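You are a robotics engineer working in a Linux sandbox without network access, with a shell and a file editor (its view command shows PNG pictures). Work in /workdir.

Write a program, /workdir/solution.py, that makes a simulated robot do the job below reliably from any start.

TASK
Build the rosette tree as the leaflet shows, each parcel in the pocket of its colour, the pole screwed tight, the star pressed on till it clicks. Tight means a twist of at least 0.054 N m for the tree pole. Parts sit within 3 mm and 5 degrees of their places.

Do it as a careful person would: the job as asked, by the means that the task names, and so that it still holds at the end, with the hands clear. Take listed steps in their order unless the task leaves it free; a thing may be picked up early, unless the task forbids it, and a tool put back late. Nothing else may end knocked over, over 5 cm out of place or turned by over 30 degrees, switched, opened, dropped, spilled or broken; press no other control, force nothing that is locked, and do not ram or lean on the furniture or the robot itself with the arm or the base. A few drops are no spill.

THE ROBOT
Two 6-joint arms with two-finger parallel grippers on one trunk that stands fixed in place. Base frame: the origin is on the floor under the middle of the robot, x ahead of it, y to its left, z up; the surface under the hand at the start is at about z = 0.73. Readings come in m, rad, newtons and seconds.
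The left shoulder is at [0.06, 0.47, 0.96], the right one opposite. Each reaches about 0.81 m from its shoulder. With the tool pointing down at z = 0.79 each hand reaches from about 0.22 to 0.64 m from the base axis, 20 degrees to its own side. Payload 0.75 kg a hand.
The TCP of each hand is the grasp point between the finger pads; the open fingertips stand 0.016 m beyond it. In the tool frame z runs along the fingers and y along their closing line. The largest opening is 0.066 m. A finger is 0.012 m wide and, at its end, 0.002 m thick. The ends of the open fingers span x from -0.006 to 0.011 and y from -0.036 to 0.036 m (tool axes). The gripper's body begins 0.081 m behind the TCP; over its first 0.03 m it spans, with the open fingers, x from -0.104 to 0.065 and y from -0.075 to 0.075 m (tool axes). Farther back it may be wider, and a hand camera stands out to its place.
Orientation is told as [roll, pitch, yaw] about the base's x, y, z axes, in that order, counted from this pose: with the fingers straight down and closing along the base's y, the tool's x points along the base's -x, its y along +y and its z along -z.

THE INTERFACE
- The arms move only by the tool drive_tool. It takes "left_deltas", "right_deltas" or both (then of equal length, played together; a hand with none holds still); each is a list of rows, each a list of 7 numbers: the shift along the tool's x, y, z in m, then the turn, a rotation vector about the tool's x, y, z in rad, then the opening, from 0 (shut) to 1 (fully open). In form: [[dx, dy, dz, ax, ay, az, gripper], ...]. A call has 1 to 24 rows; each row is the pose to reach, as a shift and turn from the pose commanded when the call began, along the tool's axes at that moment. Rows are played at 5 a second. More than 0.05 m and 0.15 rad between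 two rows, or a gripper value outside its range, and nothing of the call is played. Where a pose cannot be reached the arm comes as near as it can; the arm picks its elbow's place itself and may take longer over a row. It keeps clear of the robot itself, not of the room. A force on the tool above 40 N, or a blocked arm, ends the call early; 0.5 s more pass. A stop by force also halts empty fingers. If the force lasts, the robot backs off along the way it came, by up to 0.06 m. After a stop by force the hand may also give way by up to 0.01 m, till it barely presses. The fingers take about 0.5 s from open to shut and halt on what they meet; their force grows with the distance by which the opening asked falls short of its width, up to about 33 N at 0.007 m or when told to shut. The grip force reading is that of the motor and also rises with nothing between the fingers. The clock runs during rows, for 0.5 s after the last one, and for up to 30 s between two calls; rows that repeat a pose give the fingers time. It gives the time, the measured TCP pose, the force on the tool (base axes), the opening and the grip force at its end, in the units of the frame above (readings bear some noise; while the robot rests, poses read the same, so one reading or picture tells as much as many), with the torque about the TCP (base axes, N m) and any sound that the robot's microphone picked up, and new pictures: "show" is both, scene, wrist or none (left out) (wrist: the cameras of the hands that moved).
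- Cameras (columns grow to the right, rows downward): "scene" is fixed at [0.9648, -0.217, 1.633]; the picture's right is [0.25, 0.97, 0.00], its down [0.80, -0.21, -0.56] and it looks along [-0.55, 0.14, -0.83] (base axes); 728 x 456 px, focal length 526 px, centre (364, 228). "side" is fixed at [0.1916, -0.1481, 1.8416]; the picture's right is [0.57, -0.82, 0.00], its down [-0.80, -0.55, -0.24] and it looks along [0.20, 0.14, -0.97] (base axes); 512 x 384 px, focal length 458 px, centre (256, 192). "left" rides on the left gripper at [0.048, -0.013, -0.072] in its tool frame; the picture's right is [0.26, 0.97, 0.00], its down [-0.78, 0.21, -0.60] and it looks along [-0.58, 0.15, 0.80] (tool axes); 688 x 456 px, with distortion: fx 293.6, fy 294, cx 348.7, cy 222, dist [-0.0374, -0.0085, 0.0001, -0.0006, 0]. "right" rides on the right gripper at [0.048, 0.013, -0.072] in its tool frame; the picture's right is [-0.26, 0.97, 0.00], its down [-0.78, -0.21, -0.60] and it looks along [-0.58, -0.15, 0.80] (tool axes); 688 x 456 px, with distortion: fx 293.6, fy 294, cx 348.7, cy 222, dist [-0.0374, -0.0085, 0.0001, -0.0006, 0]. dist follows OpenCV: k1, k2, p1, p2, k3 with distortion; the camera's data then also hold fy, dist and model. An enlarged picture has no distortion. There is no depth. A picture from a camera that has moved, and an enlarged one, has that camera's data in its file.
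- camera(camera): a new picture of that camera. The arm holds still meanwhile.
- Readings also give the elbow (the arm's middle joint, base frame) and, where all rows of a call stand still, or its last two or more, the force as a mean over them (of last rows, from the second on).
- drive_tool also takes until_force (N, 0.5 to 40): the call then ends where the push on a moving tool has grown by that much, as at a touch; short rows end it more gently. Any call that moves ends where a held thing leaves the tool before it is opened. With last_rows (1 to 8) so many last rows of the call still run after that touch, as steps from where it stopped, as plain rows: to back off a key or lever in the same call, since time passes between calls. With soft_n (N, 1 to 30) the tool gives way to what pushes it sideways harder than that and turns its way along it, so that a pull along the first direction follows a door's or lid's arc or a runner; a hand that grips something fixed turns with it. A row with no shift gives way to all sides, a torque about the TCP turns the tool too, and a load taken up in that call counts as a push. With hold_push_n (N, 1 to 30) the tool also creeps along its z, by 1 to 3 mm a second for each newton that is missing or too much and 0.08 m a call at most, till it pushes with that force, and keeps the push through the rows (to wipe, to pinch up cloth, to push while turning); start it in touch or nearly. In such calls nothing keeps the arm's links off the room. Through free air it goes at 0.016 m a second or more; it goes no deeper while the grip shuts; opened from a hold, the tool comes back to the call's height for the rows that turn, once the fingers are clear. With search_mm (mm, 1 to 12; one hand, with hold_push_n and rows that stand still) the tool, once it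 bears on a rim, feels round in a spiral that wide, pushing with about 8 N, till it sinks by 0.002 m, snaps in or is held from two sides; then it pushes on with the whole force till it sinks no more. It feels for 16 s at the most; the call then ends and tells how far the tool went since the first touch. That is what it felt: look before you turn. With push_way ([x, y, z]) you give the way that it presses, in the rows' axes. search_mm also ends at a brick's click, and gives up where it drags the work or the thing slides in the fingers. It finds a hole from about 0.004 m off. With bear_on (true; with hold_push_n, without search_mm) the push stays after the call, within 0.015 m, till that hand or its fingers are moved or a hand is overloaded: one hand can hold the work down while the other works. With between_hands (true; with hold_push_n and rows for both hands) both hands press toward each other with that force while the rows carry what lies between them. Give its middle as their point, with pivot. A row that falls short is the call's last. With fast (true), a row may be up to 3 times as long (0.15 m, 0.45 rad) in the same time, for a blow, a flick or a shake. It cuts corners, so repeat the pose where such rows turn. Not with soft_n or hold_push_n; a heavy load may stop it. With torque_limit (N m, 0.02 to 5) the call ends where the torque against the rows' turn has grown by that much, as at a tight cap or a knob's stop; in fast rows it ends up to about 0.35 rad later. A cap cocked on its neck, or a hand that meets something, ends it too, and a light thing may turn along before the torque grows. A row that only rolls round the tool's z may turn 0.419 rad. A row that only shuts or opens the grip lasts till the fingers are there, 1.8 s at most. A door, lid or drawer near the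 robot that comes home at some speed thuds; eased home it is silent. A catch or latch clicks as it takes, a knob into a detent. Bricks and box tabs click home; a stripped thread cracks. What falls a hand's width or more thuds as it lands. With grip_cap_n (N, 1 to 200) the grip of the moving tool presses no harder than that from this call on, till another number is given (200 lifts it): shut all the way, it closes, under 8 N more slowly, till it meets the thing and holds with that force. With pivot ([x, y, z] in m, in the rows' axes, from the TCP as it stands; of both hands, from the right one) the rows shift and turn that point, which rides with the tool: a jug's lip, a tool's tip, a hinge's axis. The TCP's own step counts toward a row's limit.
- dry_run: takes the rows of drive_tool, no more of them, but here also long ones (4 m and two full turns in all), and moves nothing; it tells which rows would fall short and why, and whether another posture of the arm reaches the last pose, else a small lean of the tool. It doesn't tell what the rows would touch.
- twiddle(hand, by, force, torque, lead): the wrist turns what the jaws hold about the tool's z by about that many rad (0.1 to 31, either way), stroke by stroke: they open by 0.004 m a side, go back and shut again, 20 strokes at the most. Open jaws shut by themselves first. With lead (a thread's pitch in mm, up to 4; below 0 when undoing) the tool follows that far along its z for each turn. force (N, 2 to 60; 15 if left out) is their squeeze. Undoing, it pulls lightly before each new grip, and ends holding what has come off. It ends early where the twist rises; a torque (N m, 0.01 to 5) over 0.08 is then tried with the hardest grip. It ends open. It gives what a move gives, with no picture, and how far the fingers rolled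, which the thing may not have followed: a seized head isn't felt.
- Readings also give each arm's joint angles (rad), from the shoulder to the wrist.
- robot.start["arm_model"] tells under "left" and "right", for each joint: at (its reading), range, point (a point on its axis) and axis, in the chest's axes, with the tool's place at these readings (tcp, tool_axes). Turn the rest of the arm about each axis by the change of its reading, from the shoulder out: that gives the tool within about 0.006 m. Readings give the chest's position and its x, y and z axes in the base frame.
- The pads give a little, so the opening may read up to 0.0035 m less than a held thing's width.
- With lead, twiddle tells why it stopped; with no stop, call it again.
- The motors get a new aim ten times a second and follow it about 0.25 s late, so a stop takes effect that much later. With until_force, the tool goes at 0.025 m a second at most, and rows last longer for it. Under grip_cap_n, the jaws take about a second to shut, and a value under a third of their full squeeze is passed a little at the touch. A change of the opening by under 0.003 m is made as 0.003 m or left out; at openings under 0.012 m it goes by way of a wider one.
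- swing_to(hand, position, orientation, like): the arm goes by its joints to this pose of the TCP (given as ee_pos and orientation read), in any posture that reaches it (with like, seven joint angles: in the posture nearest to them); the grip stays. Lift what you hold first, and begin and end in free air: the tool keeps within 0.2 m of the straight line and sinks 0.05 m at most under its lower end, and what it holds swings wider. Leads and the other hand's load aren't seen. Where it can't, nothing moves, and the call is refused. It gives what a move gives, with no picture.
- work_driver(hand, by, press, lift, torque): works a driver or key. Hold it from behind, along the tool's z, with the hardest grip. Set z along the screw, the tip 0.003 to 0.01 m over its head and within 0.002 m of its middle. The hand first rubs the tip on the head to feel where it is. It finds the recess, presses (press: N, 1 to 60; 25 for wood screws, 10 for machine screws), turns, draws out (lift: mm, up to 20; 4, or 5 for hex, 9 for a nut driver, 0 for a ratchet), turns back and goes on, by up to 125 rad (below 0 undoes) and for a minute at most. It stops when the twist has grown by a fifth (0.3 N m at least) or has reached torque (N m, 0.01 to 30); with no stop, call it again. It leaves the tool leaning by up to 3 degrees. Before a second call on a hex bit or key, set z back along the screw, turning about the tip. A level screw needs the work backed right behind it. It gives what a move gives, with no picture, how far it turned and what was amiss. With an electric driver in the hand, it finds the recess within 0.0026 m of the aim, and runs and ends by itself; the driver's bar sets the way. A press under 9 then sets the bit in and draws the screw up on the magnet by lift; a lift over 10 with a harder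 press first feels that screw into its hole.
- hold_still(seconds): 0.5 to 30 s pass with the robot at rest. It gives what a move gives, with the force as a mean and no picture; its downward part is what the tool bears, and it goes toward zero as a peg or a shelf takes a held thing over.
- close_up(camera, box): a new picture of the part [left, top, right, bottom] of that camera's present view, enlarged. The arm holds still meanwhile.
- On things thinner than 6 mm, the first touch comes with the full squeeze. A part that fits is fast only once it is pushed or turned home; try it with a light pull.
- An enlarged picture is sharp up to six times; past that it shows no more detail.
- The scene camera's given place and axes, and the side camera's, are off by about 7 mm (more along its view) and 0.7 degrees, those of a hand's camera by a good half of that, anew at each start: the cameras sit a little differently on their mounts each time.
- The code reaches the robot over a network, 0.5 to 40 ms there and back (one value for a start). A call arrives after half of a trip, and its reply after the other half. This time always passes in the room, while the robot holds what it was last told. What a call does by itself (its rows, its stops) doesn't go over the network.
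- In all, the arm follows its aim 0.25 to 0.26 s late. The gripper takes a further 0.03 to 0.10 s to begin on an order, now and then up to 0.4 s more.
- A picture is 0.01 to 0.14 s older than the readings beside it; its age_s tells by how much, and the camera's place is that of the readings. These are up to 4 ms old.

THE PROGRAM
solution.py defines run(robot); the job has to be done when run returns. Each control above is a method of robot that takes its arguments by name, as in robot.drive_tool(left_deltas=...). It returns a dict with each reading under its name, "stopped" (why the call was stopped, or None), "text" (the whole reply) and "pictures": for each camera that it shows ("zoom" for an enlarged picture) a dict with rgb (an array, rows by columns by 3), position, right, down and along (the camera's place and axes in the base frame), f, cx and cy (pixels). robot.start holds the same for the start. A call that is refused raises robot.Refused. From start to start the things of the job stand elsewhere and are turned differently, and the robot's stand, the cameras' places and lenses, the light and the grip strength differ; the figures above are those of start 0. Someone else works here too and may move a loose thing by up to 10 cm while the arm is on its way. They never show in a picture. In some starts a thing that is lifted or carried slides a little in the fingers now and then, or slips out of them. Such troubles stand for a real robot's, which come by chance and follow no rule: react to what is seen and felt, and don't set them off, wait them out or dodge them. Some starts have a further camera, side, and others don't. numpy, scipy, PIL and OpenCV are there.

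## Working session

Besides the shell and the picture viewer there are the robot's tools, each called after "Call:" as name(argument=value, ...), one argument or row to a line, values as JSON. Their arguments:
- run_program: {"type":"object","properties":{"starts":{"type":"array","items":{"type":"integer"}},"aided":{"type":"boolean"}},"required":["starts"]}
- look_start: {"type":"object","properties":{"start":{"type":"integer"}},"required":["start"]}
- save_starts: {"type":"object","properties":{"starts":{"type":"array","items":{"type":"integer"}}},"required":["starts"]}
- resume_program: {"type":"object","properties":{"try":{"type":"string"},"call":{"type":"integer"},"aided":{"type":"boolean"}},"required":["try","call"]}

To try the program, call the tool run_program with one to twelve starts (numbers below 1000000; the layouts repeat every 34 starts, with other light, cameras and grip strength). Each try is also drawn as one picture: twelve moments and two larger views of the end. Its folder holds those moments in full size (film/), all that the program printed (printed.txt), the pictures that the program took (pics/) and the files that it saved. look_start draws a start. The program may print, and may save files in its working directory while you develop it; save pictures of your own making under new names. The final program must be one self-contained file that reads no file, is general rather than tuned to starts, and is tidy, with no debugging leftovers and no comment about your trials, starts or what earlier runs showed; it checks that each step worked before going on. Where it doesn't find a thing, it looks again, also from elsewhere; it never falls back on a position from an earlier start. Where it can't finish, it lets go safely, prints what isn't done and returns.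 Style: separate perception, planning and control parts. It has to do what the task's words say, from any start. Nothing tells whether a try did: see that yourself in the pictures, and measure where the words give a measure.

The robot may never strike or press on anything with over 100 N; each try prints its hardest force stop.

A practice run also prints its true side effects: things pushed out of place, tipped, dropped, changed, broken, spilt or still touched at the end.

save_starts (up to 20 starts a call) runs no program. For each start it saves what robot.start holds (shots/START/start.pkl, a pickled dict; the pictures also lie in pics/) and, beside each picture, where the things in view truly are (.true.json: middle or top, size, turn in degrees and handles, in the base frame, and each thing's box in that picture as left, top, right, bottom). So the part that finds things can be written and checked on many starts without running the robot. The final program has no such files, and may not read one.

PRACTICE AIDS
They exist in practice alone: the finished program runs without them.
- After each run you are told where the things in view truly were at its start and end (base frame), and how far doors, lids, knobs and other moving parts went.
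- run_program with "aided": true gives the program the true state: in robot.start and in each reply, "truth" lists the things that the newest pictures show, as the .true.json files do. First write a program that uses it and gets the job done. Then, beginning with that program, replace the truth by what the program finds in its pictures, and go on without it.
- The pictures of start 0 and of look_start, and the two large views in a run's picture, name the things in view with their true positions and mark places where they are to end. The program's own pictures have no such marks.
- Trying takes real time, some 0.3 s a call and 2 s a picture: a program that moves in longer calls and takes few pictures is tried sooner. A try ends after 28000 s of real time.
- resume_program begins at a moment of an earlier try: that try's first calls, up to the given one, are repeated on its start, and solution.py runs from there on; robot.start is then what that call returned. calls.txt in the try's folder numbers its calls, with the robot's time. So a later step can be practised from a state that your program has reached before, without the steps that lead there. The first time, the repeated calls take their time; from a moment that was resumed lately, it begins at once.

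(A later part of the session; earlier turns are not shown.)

```bash
cd /workdir && wc -c dev/e*.py dev/x5.py && cat dev/x5.py && for f in 5 6 7 8 9; do echo "--- e$f"; cat dev/e$f.py; done | cut -c1-330
```

```text
 1273 dev/e1.py
  833 dev/e10.py
 2275 dev/e11.py
 3150 dev/e12.py
 1756 dev/e13.py
 2647 dev/e14.py
 4785 dev/e15.py
 3234 dev/e16.py
 3382 dev/e17.py
 1496 dev/e2.py
  737 dev/e3.py
 3374 dev/e4.py
 1106 dev/e5.py
 1650 dev/e6.py
 1001 dev/e7.py
  684 dev/e8.py
 3113 dev/e9.py
 3871 dev/x5.py
40367 total
CAL5={'left': [-0.02107, 0.00244, 0.00072, 0.01541, -0.03959, -0.01833, 0.00445, 0.00176, 0.00222, 0.00509, -0.00204, 0.0], 'right': [-0.0071, 0.00862, -0.00505, -0.02361, 0.0393, 0.04427, -2e-05, -0.00039, 0.00252, 0.00727, -0.0055, 0.0]}
def arms5(robot):
    A={s:Arm(robot,s) for s in('left','right')}
    for s,a in A.items():
        c=np.array(CAL5[s]); a.offsets=c[:6]; a.lens_error=Pose(rot_exp(c[9:]),c[6:9]); a.opening=min(1,a.width/FULL_OPENING)
    return A['left'],A['right']
def park(a):
    s=1 if a.side=='left' else -1
    return a.solve(Pose(tool_axes(0,0.3),[0.25,0.5*s,1.1]),np.zeros(6))
SHOTS=[];NAMES=[]
def zoom_at(a,X,half,name=None):
    v=a.last if hasattr(a,'last') else a.look()
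    a.last=v; v=copy.copy(v); v.pose=a.pose@v.tool.inverse()@v.pose
    c=v.project(np.array(X)); d=np.linalg.norm(np.array(X)-v.pose.p); h=min(228,max(38,half/d*294))
    b=np.array([c[0]-1.5*h,c[1]-h,c[0]+1.5*h,c[1]+h]); b[[0,2]]+=max(0,-b[0])-max(0,b[2]-688); b[[1,3]]+=max(0,-b[1])-max(0,b[3]-456)
    z=a.look(b); z.other=[x.pose for x in ARMS]; z.other=[(p.R,p.p) for p in z.other]; SHOTS.append(z); NAMES.append(name); return z
import copy
def at(X,heading,lean,G=(0.0035,0,0.008)):
    R=tool_axes(heading,lean); return Pose(R,np.array(X)-R@np.array(G))
def rep(a,n): print(n,'res',((a.motor-a.aim_joints)*1e3).round(0),'q',a.q.round(2),'w',a.width,'F',a.force,a.reply[a.side+'_grasp_force'],[l for l in a.reply['text'].split('\n') if 'reach' in l or 'sound' in l.lower() or 'hear' in l])
def done(): save_views('shots.pkl',SHOTS,names=NAMES)
def resumed(robot,cap=None,shut=()):
    robot=Rec(robot); robot.start=dict(robot.start)
    global ARMS
    for k in('arm_model','chest position'):
        if k not in robot.start: robot.start[k]=MODEL5[k]
    ARMS=arms5(robot)
    for a in ARMS:
        if a.side in shut: a.opening=0
        a.swing(a.q-a.lag(a.q,0))
    return robot,*ARMS
def about(a,centre,angle,dz=0.0,**kw):
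    s=a.pose; n=int(abs(angle)/0.1)+1; path=[a.q]
    for k in range(1,n+1): path.append(a.solve(s.turned(rot_z(angle*k/n),centre).shifted([0,0,dz*k/n]),path[-1]))
    a.follow(path[1:],**kw)
MODEL5= {'arm_model': {'left': {'at': [1.05715, 0.32411, 0.0, 1.05086, 0.00052, 1.77779, 1.05575], 'range': [[-3.05433, 3.05433], [-1.81514, 1.22173], [0.0, 0.0], [0.03491, 3.10669], [-3.05433, 3.05433], [-1.8326, 2.19911], [-3.05433, 3.05433]], 'point': [[0.06, 0.47, -0.0481], [0.06, 0.47, 0.0], [0.06, 0.47, 0.0], [0.1347, 0.3376, 0.2654], [0.2311, 0.1668, 0.3044], [0.2793, 0.0814, 0.3238], [0.2787, 0.0824, 0.2191]], 'axis': [[0.0, 0.0, -1.0], [0.8709, 0.4914, 0.0], [0.0, 0.0, 0.0], [0.8709, 0.4914, 0.0], [-0.482, 0.8543, -0.1947], [0.871, 0.4913, -0.0005], [0.0059, -0.0095, 0.9999]], 'slides': [False, False, False, False, False, False, False], 'tcp': [0.2782, 0.0833, 0.1241], 'tool_axes': [[-1.0, 0.0006, 0.0051], [0.0006, 1.0, 0.0095], [-0.0051, 0.0095, -0.9999]]}, 'right': {'at': [0.63198, 0.22829, 0.0, 1.4111, 0.00122, 1.51547, 0.62989], 'range': [[-3.05433, 3.05433], [-1.81514, 1.22173], [0.0, 0.0], [0.03491, 3.10669], [-3.05433, 3.05433], [-1.8326, 2.19911], [-3.05433, 3.05433]], 'point': [[0.06, -0.47, -0.048], [0.06, -0.47, 0.0], [0.06, -0.47, 0.0], [0.1616, -0.3956, 0.2787], [0.3226, -0.2778, 0.265], [0.4031, -0.2188, 0.2581], [0.4019, -0.2195, 0.1534]], 'axis': [[0.0, 0.0, 1.0], [-0.5907, 0.8069, 0.0], [0.0, 0.0, 0.0], [-0.5907, 0.8069, 0.0], [0.805, 0.5893, -0.0687], [-0.5906, 0.8069, 0.0013], [-0.0115, -0.0068, -0.9999]], 'slides': [False, False, False, False, False, False, False], 'tcp': [0.4009, -0.2202, 0.0584], 'tool_axes': [[-0.9999, -0.0011, 0.0107], [-0.0011, 1.0, -0.0068], [-0.0107, -0.0068, -0.9999]]}}, 'chest position': [-0.0001, 0.0002, 0.9601]}
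def odd(r): return [x for x in r.reply['text'].split('\n') if not x.startswith(('left_','right_','chest','t:','right joints','left joints'))]
--- e5
def run(robot):
    robot=Rec(robot)
    A={s:Arm(robot,s) for s in('left','right')}
    for a in A.values(): a.swing(a.solve(Pose(tool_axes(0,0.3),[0.25,0.5*(1 if a.side=='left' else -1),1.1]),np.zeros(6)))
    a=A['right']; a.offsets=np.array([-0.0071,0.0086,-0.005,-0.0236,0.0393,0.0443])
    def rep(n): print(n,((a.motor-a.aim_joints)*1e3).round(1),a.q.round(2))
    rep('swing')
    def shot(name,X,heading,lean,back,up=0.0):
        R=tool_axes(heading,lean); X=np.array(X)
        d=R@unit(np.array([-0.048,-0.013,0.072]))
        g=Pose(R,X-back*d+[0,0,up]); hi=Pose(R,[min(g.p[0],0.42),g.p[1],max(0.9,g.p[2])])
        a.follow([a.solve(hi,np.zeros(6))]); rep(name+' hi'); a.line(g); rep(name); print(a.reply['text'][-300:]); a.line(hi); rep('up')
    shot('bead',[0.302,-0.008,0.744],1.0,0.0,0.07)
    shot('bead2',[0.302,-0.008,0.744],1.0,0.6,0.07,0.02)
    shot('star',[0.29,-0.16,0.748],0.9,-0.2,0.07)
    t=a.reply['t']; a.swing(a.q); rep('swing'); print(a.reply['t']-t)
    for k in range(3): a.swing(a.q+[0.01,0.01,0,0,0,0]); rep('swing')
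    shot('star',[0.29,-0.16,0.748],0.9,-0.2,0.07)
--- e6
def run(robot):
    global ARMS
    robot=Rec(robot); l,r=ARMS=arms5(robot)
    l.swing(park(l)); r.swing(park(r))
    def dry(p,R):
        step=r.aim.inverse()@Pose(R,p)
        t=robot.dry_run(right_deltas=[[*step.p.tolist(),*rot_log(step.R).tolist(),1.0]])['text']; return t[:200]
    r.swing(r.solve(Pose(tool_axes(np.pi/2,0),[0.35,-0.1,0.80])))
    print(dry([0.1,-0.1,0.80],tool_axes(np.pi/2,0)))
    r.swing(r.solve(Pose(tool_axes(np.pi/2,0),[0.35,-0.1,0.95])))
    r.swing(r.solve(Pose(tool_axes(np.pi/2,0),[0.12,-0.1,0.95])))
    print(dry([0.12,-0.1,0.75],tool_axes(np.pi/2,0)))
    r.swing(r.solve(Pose(tool_axes(0.5,1.0),[0.45,-0.25,0.95])))
    l.swing(l.solve(Pose(tool_axes(-1.0,0.7),[0.37,0.10,0.87])))
    P=np.array([0.5565,-0.169,0.86]); h=0.55; lean=1.4
    r.opening=0.5
    r.follow([r.solve(at(P-0.05*level(h),h,lean))]); rep(r,'pre')
    zoom_at(r,P,0.05,'pole_pre')
    r.line(at(P,h,lean)); print(r.settle(at(P,h,lean))); rep(r,'at')
    zoom_at(r,P,0.03,'pole_at')
    r.grip(0,rows=8,grip_cap_n=15); rep(r,'gripped')
    zoom_at(r,P,0.03,'pole_grip')
    r.line(at(P+[0,0,0.045],h,lean),pace=0.3); rep(r,'lifted')
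    zoom_at(r,P+[0,0,0.045],0.03,'pole_lift')
    zoom_at(l,P+[0,0,-0.06],0.03,'pole_lift_l')
    H=np.array([0.4734,-0.0634,0.758]); T=H+[0,0,0.118+0.02]
    r.line(at([P[0],P[1],0.93],h,lean)); r.line(at([H[0],H[1],0.93],0.75,lean)); r.line(at(T,0.75,lean)); print(r.settle(at(T,0.75,lean))); rep(r,'over')
    r.relax()
    zoom_at(l,H+[0,0,0.02],0.02,'over_l'); zoom_at(l,H+[0,0,0.13],0.14,'over_l_wide'); zoom_at(r,H+[0,0,0.02],0.02,'over_r'); SHOTS.append(r.look()); NAMES.append('wide_r')
    done()
--- e7
def run(robot):
    robot,l,r=resumed(robot)
    H=np.array([0.4716,-0.0655,0.7598]); T=H+[0.0,0,0.118]; G=np.array([0.0035,0,0.008])
    t=robot.close_up(camera='left',box=[300,60,420,140]).get('truth'); print(str(t)[:1500])
    r.line(at(T,0,1.4,G))
    for gz in (-0.015,-0.006,0.0,0.004,0.007,0.010,0.013):
        G=np.array([0.0035,0,gz])
        r.grip(0.02,rows=3); r.line(at(T+[0,0,0.06],0.75,1.4,G)); r.line(at(T+[0,0,0.05],0.75,1.4,G)); r.settle(at(T+[0,0,0.05],0.75,1.4,G),0.001,tries=3)
        r.grip(0,rows=5,grip_cap_n=200); print('gz',gz,'w',r.width,r.reply['right_grasp_force'],end=' | ')
        for dz in(0.02,0.0,-0.02):
            try: r.line(at(T+[0,0,dz],0.75,1.4,G),rest=3,learn=False,pace=0.2)
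            except Trouble: print('stop',odd(r)); r.swing(r.q); break
            P=r.pose.inverse().apply(np.r_[T[:2],r.pose.p[2]])
            print(round(((r.pose.apply(G)-T)[2]-0.05)*1e3,1),r.force[2],r.width,round(P[2]*1e3,1),end=' | ')
        print(); r.relax()
    done()
--- e8
def run(robot):
    global ARMS
    robot=Rec(robot); l,r=ARMS=arms5(robot)
    l.swing(park(l)); r.swing(r.solve(Pose(tool_axes(0.6,0.5),[0.46,-0.1,0.85])))
    log=[]
    for j,way in((0,1),(1,1),(2,-1),(4,1),(1,-1),(0,-1),(2,1),(4,-1),(3,1)):
        c=r.motor-r.lag(r.q,0); w=np.eye(6)[j]*way
        for k in range(22):
            if k==3: c[j]=(r.motor-r.lag(r.q,w))[j]
            if 3<k<12: c=c+w*0.001
            if k==16: c[j]=(r.motor-r.lag(r.q,w))[j]+0.01*way
            if k==19: c=r.motor-r.lag(r.q,0)
            r.swing(c+r.offsets); log.append((j,way,c.copy(),r.motor.copy(),r.reply['right_ee_pos'],r.reply['t'],r.force))
    pickle.dump(log,open('log.pkl','wb'))
--- e9
LEAN=0.925
S_UP=[.01,.01,.004,.03,.03,.001]
def fit_at(a,solid,X,half,name,spread=S_UP,radius=0.006,R=None):
    z=zoom_at(a,X,half,name); f=Fit(solid,[z],Pose(R,X),spread)
    if radius: f.search(radius,0.001)
    f.refine(); print(name,(f.pose.p*1e3).round(1),np.degrees(f.pose.R[:2,2]).round(1),round(f.support,2)); return f
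def go(a,pose,**kw): a.follow([a.solve(pose)],**kw)
def thread(a,name,solid,X,height,down,heading,h2,seat,H,TOP,cap,guide=True,there=False):
    X=np.array(X); o=l if a is r else r
    g=at(X-[0,0,down],heading,LEAN)
    if not there:
        a.opening=0.038/FULL_OPENING
        go(a,at(X+[0,0,0.22]-0.04*level(heading),heading,LEAN)); a.line(at(X+[0,0,0.05]-0.01*level(heading),heading,LEAN),rest=2); a.relax()
        f=fit_at(a,solid,X,0.03,name+'_pre',spread=[.01,.01,.001,.03,.03,.001]); X=f.pose.p
        g=at(X-[0,0,down],heading,LEAN); a.line(g.shifted([0,0,0.02])); a.line(g,pace=0.5); print('settle',round(a.settle(g,0.0008,tries=4)*1e3,1),a.q.round(2))
    a.grip(0.028,rows=3)
    a.grip(0,rows=6,grip_cap_n=cap); print('grip',a.width,a.reply[a.side+'_grasp_force'])
    held=a.pose.inverse()@Pose(None,X)
    a.line(g.shifted([0,0,0.06]),rest=2); a.relax(); print('w',a.width)
    P=a.pose@held
    f=fit_at(a,solid,P.p,0.03,name+'_held',spread=[.003,.003,.003,.1,.1,.001],radius=0,R=P.R); print('moved in hand',((f.pose.p-P.p)*1e3).round(1)); 
    over=at(np.r_[TOP[:2],TOP[2]+height+0.006-down],h2,LEAN)
    a.line(Pose(g.R,np.r_[g.p[:2],over.p[2]+0.02])); a.line(over.shifted([0,0,0.02])); a.line(over,pace=0.5); print('settle',round(a.settle(over,0.0007,tries=5)*1e3,1),a.q.round(2),a.force,a.width)
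    zoom_at(a,TOP+[0,0,0.012],0.03,name+'_over')
    for dz in (0.005,0.012,0.019,0.028,0.04):
        w=over.shifted([0,0,-dz]); a.line(w,pace=0.15,learn=False); e=a.pose.p-w.p; print(' in',dz,(e*1e3).round(1),a.force,a.width)
        if e[2]>0.005: raise Trouble('jam')
    zoom_at(a,TOP,0.03,name+'_in')
    if guide:
        end=at(np.r_[H[:2],seat+height+0.012-down],h2,LEAN)
        for k in (1,2,3,4):
            w=a.pose.towards(end,1/(5-k)); w=Pose(end.R,np.r_[end.p[:2],w.p[2]]); a.line(w,pace=0.5); e=a.pose.p-w.p; print(' down',(e*1e3).round(1),a.force,a.width)
            if e[2]>0.006: raise Trouble('jam')
        zoom_at(a,a.pose.p,0.05,name+'_down')
    a.grip(0.036,rows=4); print(odd(a))
    a.line(a.pose.shifted(-0.05*level(h2)+[0,0,0.02])); a.relax(); zoom_at(a,np.r_[H[:2],seat+height],0.04,name+'_end')
    a.line(a.pose.shifted(-0.03*level(h2)+[0,0,1.0-a.pose.p[2]]))
def run(robot):
    global l,r
    robot,l,r=resumed(robot)
    H=np.array([0.4716,-0.0655,0.7598]); TOP=np.array([0.4721,-0.0646,0.9897])
    try:
        thread(l,'giant',rosette_solid('green',136),[0.536,0.1958,0.7623],0.016,0.0015,-0.9,-1.2,H[2]+0.05,H,TOP,1,there=True)
        thread(l,'bead',BEAD,[0.367,0.09,0.749],0.01,-0.0005,-1.2,-1.2,H[2]+0.066,H,TOP,8)
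        thread(l,'med',rosette_solid('green',93),[0.442,0.085,0.760],0.016,0.0015,-1.2,-1.2,H[2]+0.076,H,TOP,1,guide=False)
    except Trouble as e: print(e); zoom_at(l,l.pose.p,0.04,'trouble')
    done()
```

```bash
cd /workdir && for f in 13 14 17; do echo "--- e$f"; cat dev/e$f.py; done | cut -c1-300; grep -l "tighten\|stroke\|about(" dev/*.py runs/*/solution.py 2>/dev/null | head -20; ls runs | tr '\n' ' '
```

```text
--- e13
G=np.array([0.004,0.001,0.010])
def go(a,pose,**kw): a.follow([a.solve(pose)],**kw)
def yaw(P): return math.atan2(P.R[1,0],P.R[0,0])
def both(a,solid,held,B,name,half=0.05):
    P=a.pose@held; z=zoom_at(a,P.p-[0,0,0.02],half,name)
    f=Fit(solid,[z],P,[.003,.003,.003,.1,.1,.1]).refine((0.003,0.002,0.0012,0.0007,0.0005))
    b=Fit(BASE,[z],B,[.002,.002,.0005,.003,.003,.02],screens=[(solid,f.pose)]).search(0.004,0.0005).refine()
    return f,b

def run(robot):
    robot,l,r=resumed(robot,shut=['right']); a=r; solid=parcel_solid('red'); corner=(1,-1); h2=np.pi/2
    B=Pose(None,[0.4712,-0.0655,0.7598]); held=Pose(tool_axes(0,0.3).T,[0.0025,0.0008,0.0026])
    def goal(B,held,up,off): return Pose(rot_z(yaw(B)+h2),B.apply([0.036*corner[0]+off[0],0.036*corner[1]+off[1],0.024+up]))@held.inverse()
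    def see(name):
        nonlocal B,held
        f,b=both(a,solid,held,B,name); held=a.pose.inverse()@f.pose; B=b.pose; d=B.inverse()@f.pose
        return f"{((d.apply([0,0,-0.024])-[0.036*corner[0],0.036*corner[1],0])*1e3).round(1)} y{np.degrees(wrap(yaw(d)-h2)):.0f} t{np.degrees(d.R[:2,2]).round(0)} s{f.support:.1f},{b.support:.1f}"
    a.grip(0,rows=4,grip_cap_n=9)
    for k,off in enumerate([(0,0),(0.8,0),(0,0.8),(-1.4,0),(0,-1.4),(1.4,1.4),(2,0),(0,2),(-2.6,0)]):
        off=np.array(off)/1e3
        a.line(goal(B,held,0.010,off),pace=0.3); a.line(goal(B,held,0.003,off),pace=0.2); see(f'a{k}')
        e=a.settle(goal(B,held,0.0015,off),0.0004,tries=5,weights=(1,1,0.3)); print(k,f'e{e*1e3:.1f}',see(f'b{k}'),end=' ')
        for up in (-0.002,-0.007):
            w=goal(B,held,up,off); a.line(w,pace=0.1,learn=False); e=a.pose.p-w.p; print('|',(e*1e3).round(1),end=' ')
        print('>>',see(f'c{k}'),(B.p[:2]*1e3).round(1))
    done()
--- e14
def lag(self, q, way):
    _, _, tool, axes = self.links.chain(q)
    upper, fore = math.sin(q[1] + 0.2), math.sin(q[1] + q[2])
    weight = axes @ np.cross(UP, tool.R[:, 2])
    hand, roll, pitch = weight[1], weight[3], weight[4]
    rising = np.array([-3.2, -3.3 + 8 * upper + 1.1 * fore + 3.5 * hand, -4.5 + 4.2 * fore + 1.7 * hand,
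                       -3.5+4.9*roll-1.1*abs(roll), -4.5 + 4.9 * pitch-1.1*abs(pitch), -4.5]) * 1e-3 + self.learned_lag[1]
    falling = np.array([2.4, 5.6 + 28.8 * upper + 21.5 * fore + 4.9 * hand, 14 * fore - 1.9 * hand,
                        4.5+4.9*roll+1.1*abs(roll), 2.8 + 4.9 * pitch+1.1*abs(pitch), 3.0]) * 1e-3 + self.learned_lag[-1]
    return (rising * (1 + way) + falling * (1 - way)) / 2
Arm.lag=lag
LOG=[]
def step(self,goal,rate,rows=2,wr=0.5):
    now=self.pose; miss=np.r_[goal.p-now.p,rot_log(goal.R@now.R.T)]
    scale=np.r_[1,1,1,[0.06]*3]; J=self.links.jacobian(self.q)*scale[:,None]
    d=np.linalg.solve(J.T@J+0.012**2*np.eye(6),J.T@(miss*scale))
    way=np.sign(d)*(np.abs(d)>self.AT_REST); before=self.motor; target=before+d*np.abs(way)
    self.play([target-self.lag(self.q,way)]*rows)
    LOG.append((self.side,before,target,way,self.aim_joints,self.motor))
    for w in(1,-1): self.learned_lag[w]+=rate*np.array([1,1,1,wr,wr,wr])*np.clip(self.motor-target,-0.008,0.008)*(way==w)
def run(robot):
    robot,l,r=resumed(robot); l.swing(park(l)); r.swing(park(r)); rng=np.random.default_rng(0)
    P=[((0.50,-0.40,0.80),np.pi/2,0.3),((0.46,-0.1,0.84),0,0.4),((0.40,0.0,0.83),np.pi/2,0.9),((0.33,-0.2,0.80),0.1,0.92),((0.47,-0.06,1.0),1.2,0.92),((0.45,0.05,1.0),0.6,0.92),((0.40,-0.3,0.82),np.pi/2,0.0),((0.44,-0.05,0.88),0.7,1.4)]
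    for rate,wr in((0,0),(0.5,0),(0.5,1),(0.85,0.5)):
        E=[]
        r.learned_lag={1:np.zeros(6),-1:np.zeros(6)}
        for p,h,le in P:
            g=Pose(tool_axes(h,le),p); r.swing(r.solve(Pose(g.R,[min(p[0],0.4),p[1],max(p[2],0.95)]),np.zeros(6))); r.line(g.shifted([0,0,0.035]),learn=False)
            for up in(0.018,0.008): step(r,g.shifted([0,0,up]),rate,3,wr)
            g=g.shifted(np.r_[rng.uniform(-1.5e-3,1.5e-3,2),0]); e=[]
            for up in(0.006,0.004,0.002,0.0,-0.003,-0.006):
                step(r,g.shifted([0,0,up]),rate,2,wr); e.append((r.pose.p-g.p-[0,0,up])*1e3)
            E.append(e); r.line(Pose(g.R,[min(p[0],0.4),p[1],max(p[2],0.95)]),learn=False)
        E=np.array(E); L=np.linalg.norm(E[...,:2],axis=2); print(rate,wr,'lat rms',np.sqrt((L**2).mean(0)).round(2),'max',L.max(0).round(1),'z',np.sqrt((E[...,2]**2).mean(0)).round(2),'by pose',L[:,2:].mean(1).round(1))
    pickle.dump(LOG,open('log.pkl','wb'))
--- e17
def lag(self, q, way):
    _, _, tool, axes = self.links.chain(q)
    upper, fore = math.sin(q[1] + 0.2), math.sin(q[1] + q[2])
    weight = axes @ np.cross(UP, tool.R[:, 2])
    hand, roll, pitch = weight[1], weight[3], weight[4]
    rising = np.array([-3.2, -3.3 + 8 * upper + 1.1 * fore + 3.5 * hand, -4.5 + 4.2 * fore + 1.7 * hand,
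                       -3.5+4.9*roll-1.1*abs(roll), -4.5 + 4.9 * pitch-1.1*abs(pitch), -4.5]) * 1e-3 + self.learned_lag[1]
    falling = np.array([2.4, 5.6 + 28.8 * upper + 21.5 * fore + 4.9 * hand, 14 * fore - 1.9 * hand,
                        4.5+4.9*roll+1.1*abs(roll), 2.8 + 4.9 * pitch+1.1*abs(pitch), 3.0]) * 1e-3 + self.learned_lag[-1]
    return (rising * (1 + way) + falling * (1 - way)) / 2
Arm.lag=lag
LOG=[]
def step(self,goal,rate,rows=2,wr=0.5):
    now=self.pose; miss=np.r_[goal.p-now.p,rot_log(goal.R@now.R.T)]
    scale=np.r_[1,1,1,[0.06]*3]; J=self.links.jacobian(self.q)*scale[:,None]
    d=np.linalg.solve(J.T@J+0.012**2*np.eye(6),J.T@(miss*scale))
    way=np.sign(d)*(np.abs(d)>self.AT_REST); before=self.motor; target=before+d*np.abs(way)
    self.play([target-self.lag(self.q,way)]*rows)
    LOG.append((self.side,before,target,way,self.aim_joints,self.motor))
    for w in(1,-1): self.learned_lag[w]+=rate*np.array([1,1,1,wr,wr,wr])*np.clip(self.motor-target,-0.008,0.008)*(way==w)

def go(a,pose,**kw): a.follow([a.solve(pose)],**kw)

KP=np.array([43,265,227,10.4,37,10.4])
def run(robot):
    robot,l,r=resumed(robot)
    TOP=np.array([0.4721,-0.0646,0.9897]); G=np.array([0.0025,0.001,0.006])
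    r.relax(); v=zoom_at(r,TOP+[0,0,0.015],0.04,'before')
    f=Fit(STAR,[v],Pose(rot_z(np.pi),TOP-[0,0,0.0116]),[.002]*3+[.05]*3).search(0.004,0.0005,np.eye(3)[1:]).refine(); S=f.pose; print('star',S.p*1e3,f.support,np.degrees(rot_log(S.R@rot_z(np.pi))))
    vl=zoom_at(l,TOP+[0,0,0.015],0.04,'before_l'); fl=Fit(STAR,[vl],S,[.002]*3+[.05]*3).search(0.004,0.0005,np.eye(3)[[0,2]]).refine(); print('left',fl.pose.p*1e3,fl.support)
    g=at(S.p+[0,0,0.0365],0,1.4,[0.0105,0.001,0.004])
    r.line(r.pose.shifted([0,0,0.04]),opening=0.022/FULL_OPENING); r.line(g.shifted([0,0,0.02]))
    for up in(0.012,0.006,0.003,0.001,0,-0.001): step(r,g.shifted([0,0,up]),0.5*(up>0),2,0); print(up,((r.pose.p-g.p)*1e3).round(1),r.force,odd(r))
    p0=r.pose; q0=r.motor.copy(); L=[]
    for F in (1,2,3,4,5,6,7,8,9,10,11):
        J=r.links.jacobian(r.q); tau=J.T@np.array([0,0,-F,0,0,0]); way=np.sign(J.T@np.array([0,0,-1,0,0,0]))*(np.abs(J[2])>0.02)
        r.play([q0-r.lag(r.q,way*(F>0))+tau/KP]*2)
        w=np.r_[r.force,r.reply['right_ft_torque']]; L.append((r.aim_joints-r.motor,J.T@w))
        print(F,((r.pose.p-p0.p)*1e3).round(1),np.degrees(rot_log(r.pose.R@p0.R.T)).round(1),r.force,r.width,odd(r))
        if any('click' in x for x in odd(r)): break
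    zoom_at(l,TOP+[0,0,0.015],0.04,'press_l')
    D=np.array([a for a,b in L]); T=np.array([b for a,b in L]); print('kp',[round(np.polyfit(D[:,k],T[:,k],1)[0],1) for k in range(6)],D[-1],T[-1]); pickle.dump(L,open('press.pkl','wb'))
    r.relax(); r.relax(); r.line(r.pose.shifted([0,0,0.025])); r.line(r.pose.shifted([-0.04,0,0])); r.relax(); vl=zoom_at(l,TOP+[0,0,0.015],0.04,'free_l'); zoom_at(r,TOP+[0,0,0.015],0.04,'free')
    fl=Fit(STAR,[vl],fl.pose,[.002]*3+[.05]*3).search(0.004,0.0005,np.eye(3)[[0,2]]).refine(); print('left',fl.pose.p*1e3,fl.support)
    done()
dev/e15.py
dev/x5.py
runs/009_start5/solution.py
runs/010_start5/solution.py
runs/011_start5/solution.py
runs/012_start5/solution.py
runs/013_start5/solution.py
runs/014_start5/solution.py
runs/015_start5/solution.py
runs/016_start5/solution.py
runs/017_start5/solution.py
runs/018_start5/solution.py
runs/019_start5/solution.py
runs/020_start5/solution.py
runs/021_start5/solution.py
runs/022_start5/solution.py
runs/023_start5/solution.py
runs/024_start5/solution.py
runs/025_start5/solution.py
runs/026_start5/solution.py
002_start5 003_start5 004_start0 004_start5 004_start8 005_start5 006_start5 007_start5 008_start5 009_start5 010_start5 011_start5 012_start5 013_start5 014_start5 015_start5 016_start5 017_start5 018_start5 019_start5 020_start5 021_start5 022_start5 023_start5 024_start5 025_start5 026_start5 027_start5 028_start5 029_start0 029_start1 030_start0 030_start15 030_start16 030_start17 030_start18 030_start2 030_start3 030_start7 031_start3 
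```

```bash
cd /workdir && for r in 009 010 011 012; do echo "--- $r"; awk '/^def odd/{f=1;next} /^MODEL5/{f=1;next} f' runs/${r}_start5/solution.py | cut -c1-260 | tail -32; echo "..."; tail -22 runs/${r}_start5/printed.txt | cut -c1-220; done
```

```text
--- 009



def run(robot):
    print([k for k in robot.start])
    robot,l,r=resumed(robot,shut=['right']); rep(r,'start')
    H=np.array([0.4734,-0.0638,0.758]); T=H+[0.0002,0,0.1226]
    R=rot_exp([0.0077,-0.0066,0])@r.pose.R
    def P(dz): return Pose(R,T+[0,0,dz]-R@np.array([0.0035,0,0.008]))
    def snap(n):
        zoom_at(l,H+[0,0,0.008],0.012,n); print(n,((r.pose.apply([0.0035,0,0.008])-T)*1e3).round(1),r.force,r.reply['right_ft_torque'],[x for x in r.reply['text'].split('\n') if not x.startswith(('left','right','chest','t:'))])
    r.line(P(0.004)); print(r.settle(P(0.004))); snap('hover')
    for dz in (0,-0.003,-0.006):
        r.line(P(dz),rest=2); snap('down%g'%dz)
    about(r,H,0.6,pace=0.5); snap('ccw')
    for k in range(3):
        about(r,H,-0.4,pace=0.5); snap('cw%d'%k)
    done()

...
['stopped', 'text', 't', 'left_ee_pos', 'left_orientation', 'left_force', 'left_ft_torque', 'left_grip_width', 'left_grasp_force', 'left_joint angles', 'left_elbow', 'right_ee_pos', 'right_orientation', 'right_force', 'r
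start res [-0. 24.  3.  0.  2. -1.] q [ 0.79  0.55  2.    0.05 -0.81 -0.03] w 0.0089 F [ 1.6  0.6 -0.1] 16.6 []
0.0004020065251661081
hover [-0.3 -0.2  4.3] [-1.6 -3.2 -0.1] [-0.26, 0.28, 0.05] []
down0 [-0.4 -0.   2.2] [-3.9 -4.   6.9] [-0.2, 0.29, -0.07] []
down-0.003 [-0.   0.3  2.2] [-8.  -7.2  9.4] [-0.08, 0.05, -0.1] []
down-0.006 [0.6 0.6 2. ] [-5.6 -6.6  9.8] [-0.21, 0.12, 0.0] []
ccw [-1.2  1.4  1.9] [-10.8  -4.3   7.2] [-0.18, 0.01, -0.24] []
cw0 [-0.2  2.   2.2] [ 9.5  5.2 -9.9] [0.22, -0.16, 0.15] []
cw1 [-0.3  0.7  2. ] [-4.2 -8.4  6.9] [-0.08, 0.25, 0.13] []
cw2 [-0.5 -0.1  1.8] [ -4.1 -11.7   6.2] [0.02, 0.15, 0.24] []
--- 010



def run(robot):
    global ARMS
    robot=Rec(robot); l,r=ARMS=arms5(robot)
    l.swing(park(l)); r.swing(r.solve(Pose(tool_axes(0.6,0.5),[0.46,-0.1,0.85])))
    log=[]
    for j,way in((0,1),(1,1),(2,-1),(4,1),(1,-1)):
        r.relax(); c=r.aim_joints.copy(); w=np.eye(6)[j]*way
        c[j]=(r.motor-r.lag(r.q,w))[j]+way*0.004
        for k in range(36):
            if k<24: c=c+w*0.0005
            r.play([c]*(1 if k<12 else 3)); log.append((j,way,c.copy(),r.motor.copy(),r.reply['right_ee_pos'],r.reply['t'],r.force))
    pickle.dump(log,open('log.pkl','wb'))

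...
--- 011



def run(robot):
    global ARMS
    robot=Rec(robot); l,r=ARMS=arms5(robot)
    l.swing(park(l)); r.swing(r.solve(Pose(tool_axes(0.6,0.5),[0.46,-0.1,0.85])))
    log=[]
    for j,way in((0,1),(1,1),(2,-1),(4,1),(1,-1),(0,-1),(2,1),(4,-1),(3,1)):
        c=r.motor-r.lag(r.q,0); w=np.eye(6)[j]*way
        for k in range(22):
            if k==3: c[j]=(r.motor-r.lag(r.q,w))[j]
            if 3<k<12: c=c+w*0.001
            if k==16: c[j]=(r.motor-r.lag(r.q,w))[j]+0.01*way
            if k==19: c=r.motor-r.lag(r.q,0)
            r.swing(c+r.offsets); log.append((j,way,c.copy(),r.motor.copy(),r.reply['right_ee_pos'],r.reply['t'],r.force))
    pickle.dump(log,open('log.pkl','wb'))

...
--- 012



def run(robot):
    robot,l,r=resumed(robot,shut=['right'])
    H=np.array([0.4716,-0.0652,0.7598]); T=H+[0.0,0,0.123]; G=np.array([0.0035,0,0.008])
    R=rot_exp([0.0077,-0.0066,0])@r.pose.R
    def P(dz): return Pose(R,T+[0,0,dz]-R@G)
    def snap(n):
        zoom_at(l,H+[0,0,0.008],0.012,n); print(n,((r.pose.apply(G)-T)*1e3).round(1),r.force,r.reply['right_ft_torque'],[x for x in r.reply['text'].split('\n') if not x.startswith(('left','right','chest','t:'))])
    r.line(P(0.002)); print(r.settle(P(0.002))); snap('hover')
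    for dz in (-0.002,-0.005):
        r.line(P(dz),rest=2); snap('down%g'%dz)
    about(r,H,0.6,dz=-0.001,pace=0.5); snap('ccw')
    for k in range(4):
        about(r,H,-0.35,dz=-0.001,pace=0.5); snap('cw%d'%k)
    done()

...
0.0003699691063659238
hover [-0.2  0.3  2.1] [ 2.1  2.1 -0.7] [-0.07, 0.11, 0.03] []
down-0.002 [ 0.8 -1.   1.3] [-2.6 -3.2  5. ] [0.05, -0.15, 0.03] []
down-0.005 [-0.1 -0.5 -4.3] [-5.4 -5.   6.5] [-0.16, 0.3, -0.04] []
ccw [-0.6 -0.5 -4.5] [-10.5  -5.3   6. ] [0.02, 0.02, -0.16] []
cw0 [ 0.1 -0.5 -4.6] [ 9.   4.6 -9.5] [0.15, -0.14, 0.14] []
cw1 [-0.1 -0.9 -4.4] [-3.5 -5.5  6.2] [-0.14, 0.23, 0.1] []
cw2 [ 0.3 -1.6 -4.8] [-3.5 -9.1  7.6] [-0.05, 0.19, 0.17] []
cw3 [ 0.  -1.7 -4.5] [ -3.2 -11.6   7. ] [0.03, 0.12, 0.27] []
```

```bash
cd /workdir && for r in 013 014 015 016; do echo "--- $r"; awk '/^def odd/{f=1;next} /^MODEL5/{f=1;next} f' runs/${r}_start5/solution.py | cut -c1-260 | grep -v '^$' | tail -26; echo "..."; tail -24 runs/${r}_start5/printed.txt | cut -c1-200; done
```

```text
--- 013
def run(robot):
    robot,l,r=resumed(robot,shut=['right'])
    H=np.array([0.4716,-0.0655,0.7598]); T=H+[0.0,0,0.118]; G=np.array([0.0035,0,0.008])
    def odd(): return [x for x in r.reply['text'].split('\n') if not x.startswith(('left','right','chest','t:'))]
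    def snap(n):
        zoom_at(l,H+[0,0,0.008],0.012,n); print(n,((r.pose.apply(G)-T)*1e3).round(1),r.width,r.reply['right_grasp_force'],odd())
    for k in range(14):
        r.grip(0.022,rows=3)
        if k==0: zoom_at(l,H+[0,0,0.13],0.14,'wide')
        n=12; path=[r.q]
        for h in np.linspace(0.0,1.4,n): path.append(r.solve(at(T,h,1.4),path[-1]))
        r.follow(path[1:]); r.settle(at(T,1.4,1.4),0.001,tries=3)
        r.grip(0,rows=7,grip_cap_n=8)
        about(r,H,-1.4,dz=-0.001,pace=1); snap('s%d'%k)
    r.grip(0.022,rows=3); snap('end')
    r.line(at(T-0.04*level(0),0,1.4))
    done()
...
s0 [ 0.7 -1.5  0.1] 0.0089 15.3 []
s1 [ 0.9 -1.5  0.2] 0.0089 13.9 []
s2 [ 1.1 -1.4 -0.9] 0.0086 14.0 []
s3 [ 0.7 -1.3 -2.8] 0.0089 15.0 []
s4 [ 0.6 -1.  -1.4] 0.0089 14.4 []
s5 [ 1.5 -1.1  1.2] 0.0089 14.3 []
s6 [ 0.8 -1.1  1.2] 0.0089 9.4 []
s7 [ 1.2 -1.4  1.9] 0.0089 12.0 []
s8 [ 0.7 -1.1 -0.3] 0.0089 14.0 []
s9 [ 0.8 -0.9 -1.7] 0.0089 13.9 []
s10 [ 0.8 -0.5  0.1] 0.0092 9.8 []
s11 [ 0.3 -0.7 -1.5] 0.0089 12.0 []
s12 [ 0.1 -0.8 -0.5] 0.0089 11.9 []
s13 [-0.9 -0.5 -1.3] 0.0089 14.1 []
end [-3.   1.  -2.9] 0.0218 0.0 []
--- 014
def run(robot):
    robot,l,r=resumed(robot)
    H=np.array([0.4716,-0.0655,0.7598]); T=H+[0.0,0,0.118]; G=np.array([0.0035,0,0.008])
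    r.line(at(T,0,1.4))
    for k,cap in enumerate((8,8,14,14,20,20,26,26,200,200,200,0)):
        r.grip(0.03,rows=3)
        n=12; path=[r.q]
        for h in np.linspace(0.0 if k==0 else 0.6,1.2,n): path.append(r.solve(at(T,h,1.4),path[-1]))
        r.follow(path[1:]); r.settle(at(T,1.2,1.4),0.001,tries=3); r.relax()
        zoom_at(r,T-[0,0,0.012],0.01,'r%d'%k); zoom_at(l,H+[0,0,0.008],0.012,'l%d'%k)
        if not cap: break
        r.grip(0,rows=7,grip_cap_n=cap); f0=r.reply['right_grasp_force']
        about(r,H,-0.6,pace=1); print(k,cap,f0,r.reply['right_grasp_force'],r.width,r.reply['right_ft_torque'],odd(r))
    r.line(at(T-0.04*level(1.2),1.2,1.4))
    done()
...
0 8 17.1 17.2 0.0086 [-0.13, 0.26, 0.2] []
1 8 5.6 5.3 0.0092 [-0.13, 0.23, 0.17] []
2 14 12.4 14.1 0.0089 [-0.11, 0.32, 0.16] []
3 14 15.3 14.1 0.0089 [-0.13, 0.31, 0.23] []
4 20 18.7 19.0 0.0086 [-0.16, 0.28, 0.16] []
5 20 20.3 19.6 0.0086 [-0.14, 0.31, 0.21] []
6 26 26.0 25.5 0.0086 [-0.17, 0.29, 0.2] []
7 26 24.4 24.6 0.0083 [-0.23, 0.26, 0.17] []
8 200 28.8 28.5 0.0086 [-0.23, 0.28, 0.16] []
9 200 29.2 28.9 0.0086 [-0.15, 0.26, 0.2] []
10 200 29.1 29.4 0.0086 [-0.17, 0.29, 0.22] []
--- 015
def run(robot):
    robot,l,r=resumed(robot)
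    H=np.array([0.4716,-0.0655,0.7598]); T=H+[0.0,0,0.118]; G=np.array([0.0035,0,0.003])
    r.line(at(T,0,1.4,G))
    for k,(cap,lim) in enumerate(((0,0.02),(0,0.06),(0,0.15),(6,0.02),(6,0.06),(14,0.06),(14,0.1),(24,0.06),(24,0.1),(24,0.15),(24,0.2),(200,0.3))):
        r.grip(0.03,rows=3); path=[r.q]
        for h in np.linspace(0.0 if k==0 else 0.5,1.2,12): path.append(r.solve(at(T,h,1.4,G),path[-1]))
        r.follow(path[1:]); r.settle(at(T,1.2,1.4,G),0.001,tries=3); r.relax()
        if cap: r.grip(0,rows=7,grip_cap_n=cap)
        try: about(r,H,-0.7,pace=0.5,torque_limit=lim)
        except Trouble as e: r.swing(r.q-r.lag(r.q,0))
        R=r.pose.R; print(k,cap,lim,r.reply['right_grasp_force'],r.width,round(math.atan2(R[1,2],R[0,2]),2))
    done()
...
0 0 0.02 0.0 0.03 0.5
1 0 0.06 0.1 0.03 0.5
2 0 0.15 0.1 0.03 0.5
3 6 0.02 16.6 0.0063 0.5
4 6 0.06 21.1 0.0059 0.76
5 14 0.06 15.3 0.0059 0.5
6 14 0.1 14.5 0.0059 0.5
7 24 0.06 27.5 0.0059 0.51
8 24 0.1 24.4 0.0059 0.5
9 24 0.15 27.7 0.0059 0.5
10 24 0.2 25.8 0.0059 0.5
11 200 0.3 28.9 0.0059 0.5
--- 016
class Late:
    def __init__(s,robot): s.r=robot; s.n=0
    def __getattr__(s,k): return getattr(s.r,k)
    def drive_tool(s,**kw):
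        for row in kw['right_deltas'][s.n:] if s.n else []: row[6]=0.0
        return s.r.drive_tool(**kw)
def run(robot):
    robot,l,r=resumed(robot); late=r.robot=Late(robot)
    H=np.array([0.4716,-0.0655,0.7598]); T=H+[0.0,0,0.118]; G=np.array([0.0035,0,0.008])
    r.line(at(T,0,1.4,G))
    for k,(cap,lim) in enumerate(((24,0.06),(24,0.1),(24,0.15),(24,0.2),(24,0.3),(12,0.06),(12,0.1),(12,0.15))):
        r.grip(0.018,rows=3); path=[r.q]
        for h in np.linspace(0.0 if k==0 else 0.5,1.2,12): path.append(r.solve(at(T,h,1.4,G),path[-1]))
        r.follow(path[1:]); r.settle(at(T,1.2,1.4,G),0.001,tries=3); r.relax(); late.n=6
        try: about(r,H,-1.0,pace=0.5,torque_limit=lim,grip_cap_n=cap)
        except Trouble as e: print(odd(r)[-1][:30],end=' '); r.swing(r.q-r.lag(r.q,0))
        late.n=0
        R=r.pose.R; print(k,cap,lim,r.reply['right_grasp_force'],r.width,round(math.atan2(R[1,2],R[0,2]),2))
    for cap in (0,8,14):
        r.grip(0.02,rows=3); r.line(at(T+[0,0,0.02],0.75,1.4,G)); r.line(at(T+[0,0,0.01],0.75,1.4,G))
        if cap: r.grip(0,rows=9,grip_cap_n=cap)
        for dz in(0.005,-0.005,-0.015,-0.025):
            r.line(at(T+[0,0,dz],0.75,1.4,G),rest=3,learn=False); print(cap,dz,round((r.pose.apply(G)-T)[2]*1e3,1),r.force,r.reply['right_grasp_force'])
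    done()
...
stopped in row 13 (right hand) 0 24 0.06 21.7 0.0086 0.66
1 24 0.1 22.2 0.0086 0.2
2 24 0.15 22.7 0.0086 0.2
3 24 0.2 22.1 0.0086 0.2
4 24 0.3 22.9 0.0086 0.2
5 12 0.06 19.6 0.0086 0.2
6 12 0.1 14.6 0.0089 0.2
7 12 0.15 14.2 0.0086 0.2
0 0.005 3.6 [-8.1 -5.7  5.8] 0.0
0 -0.005 -5.1 [-7.3 -6.8  6.5] 0.1
0 -0.015 -15.2 [-7.7 -5.8  7.3] 0.1
0 -0.025 -24.8 [-5.7 -9.2  7.3] 0.0
8 0.005 10.3 [-9.2 -7.8  8.5] 7.8
8 -0.005 5.1 [-6.3 -7.1  9.9] 8.0
8 -0.015 -4.5 [-0.9 -1.3  7.5] 20.7
8 -0.025 -5.8 [-6.9 -9.7 16.6] 19.5
14 0.005 7.2 [ 0.8  2.2 -5.9] 15.5
14 -0.005 4.1 [-10.6 -11.   13. ] 15.8
14 -0.015 -1.9 [-5.3 -8.  14.3] 24.2
14 -0.025 -3.1 [-7.  -5.3 17.2] 23.3
```

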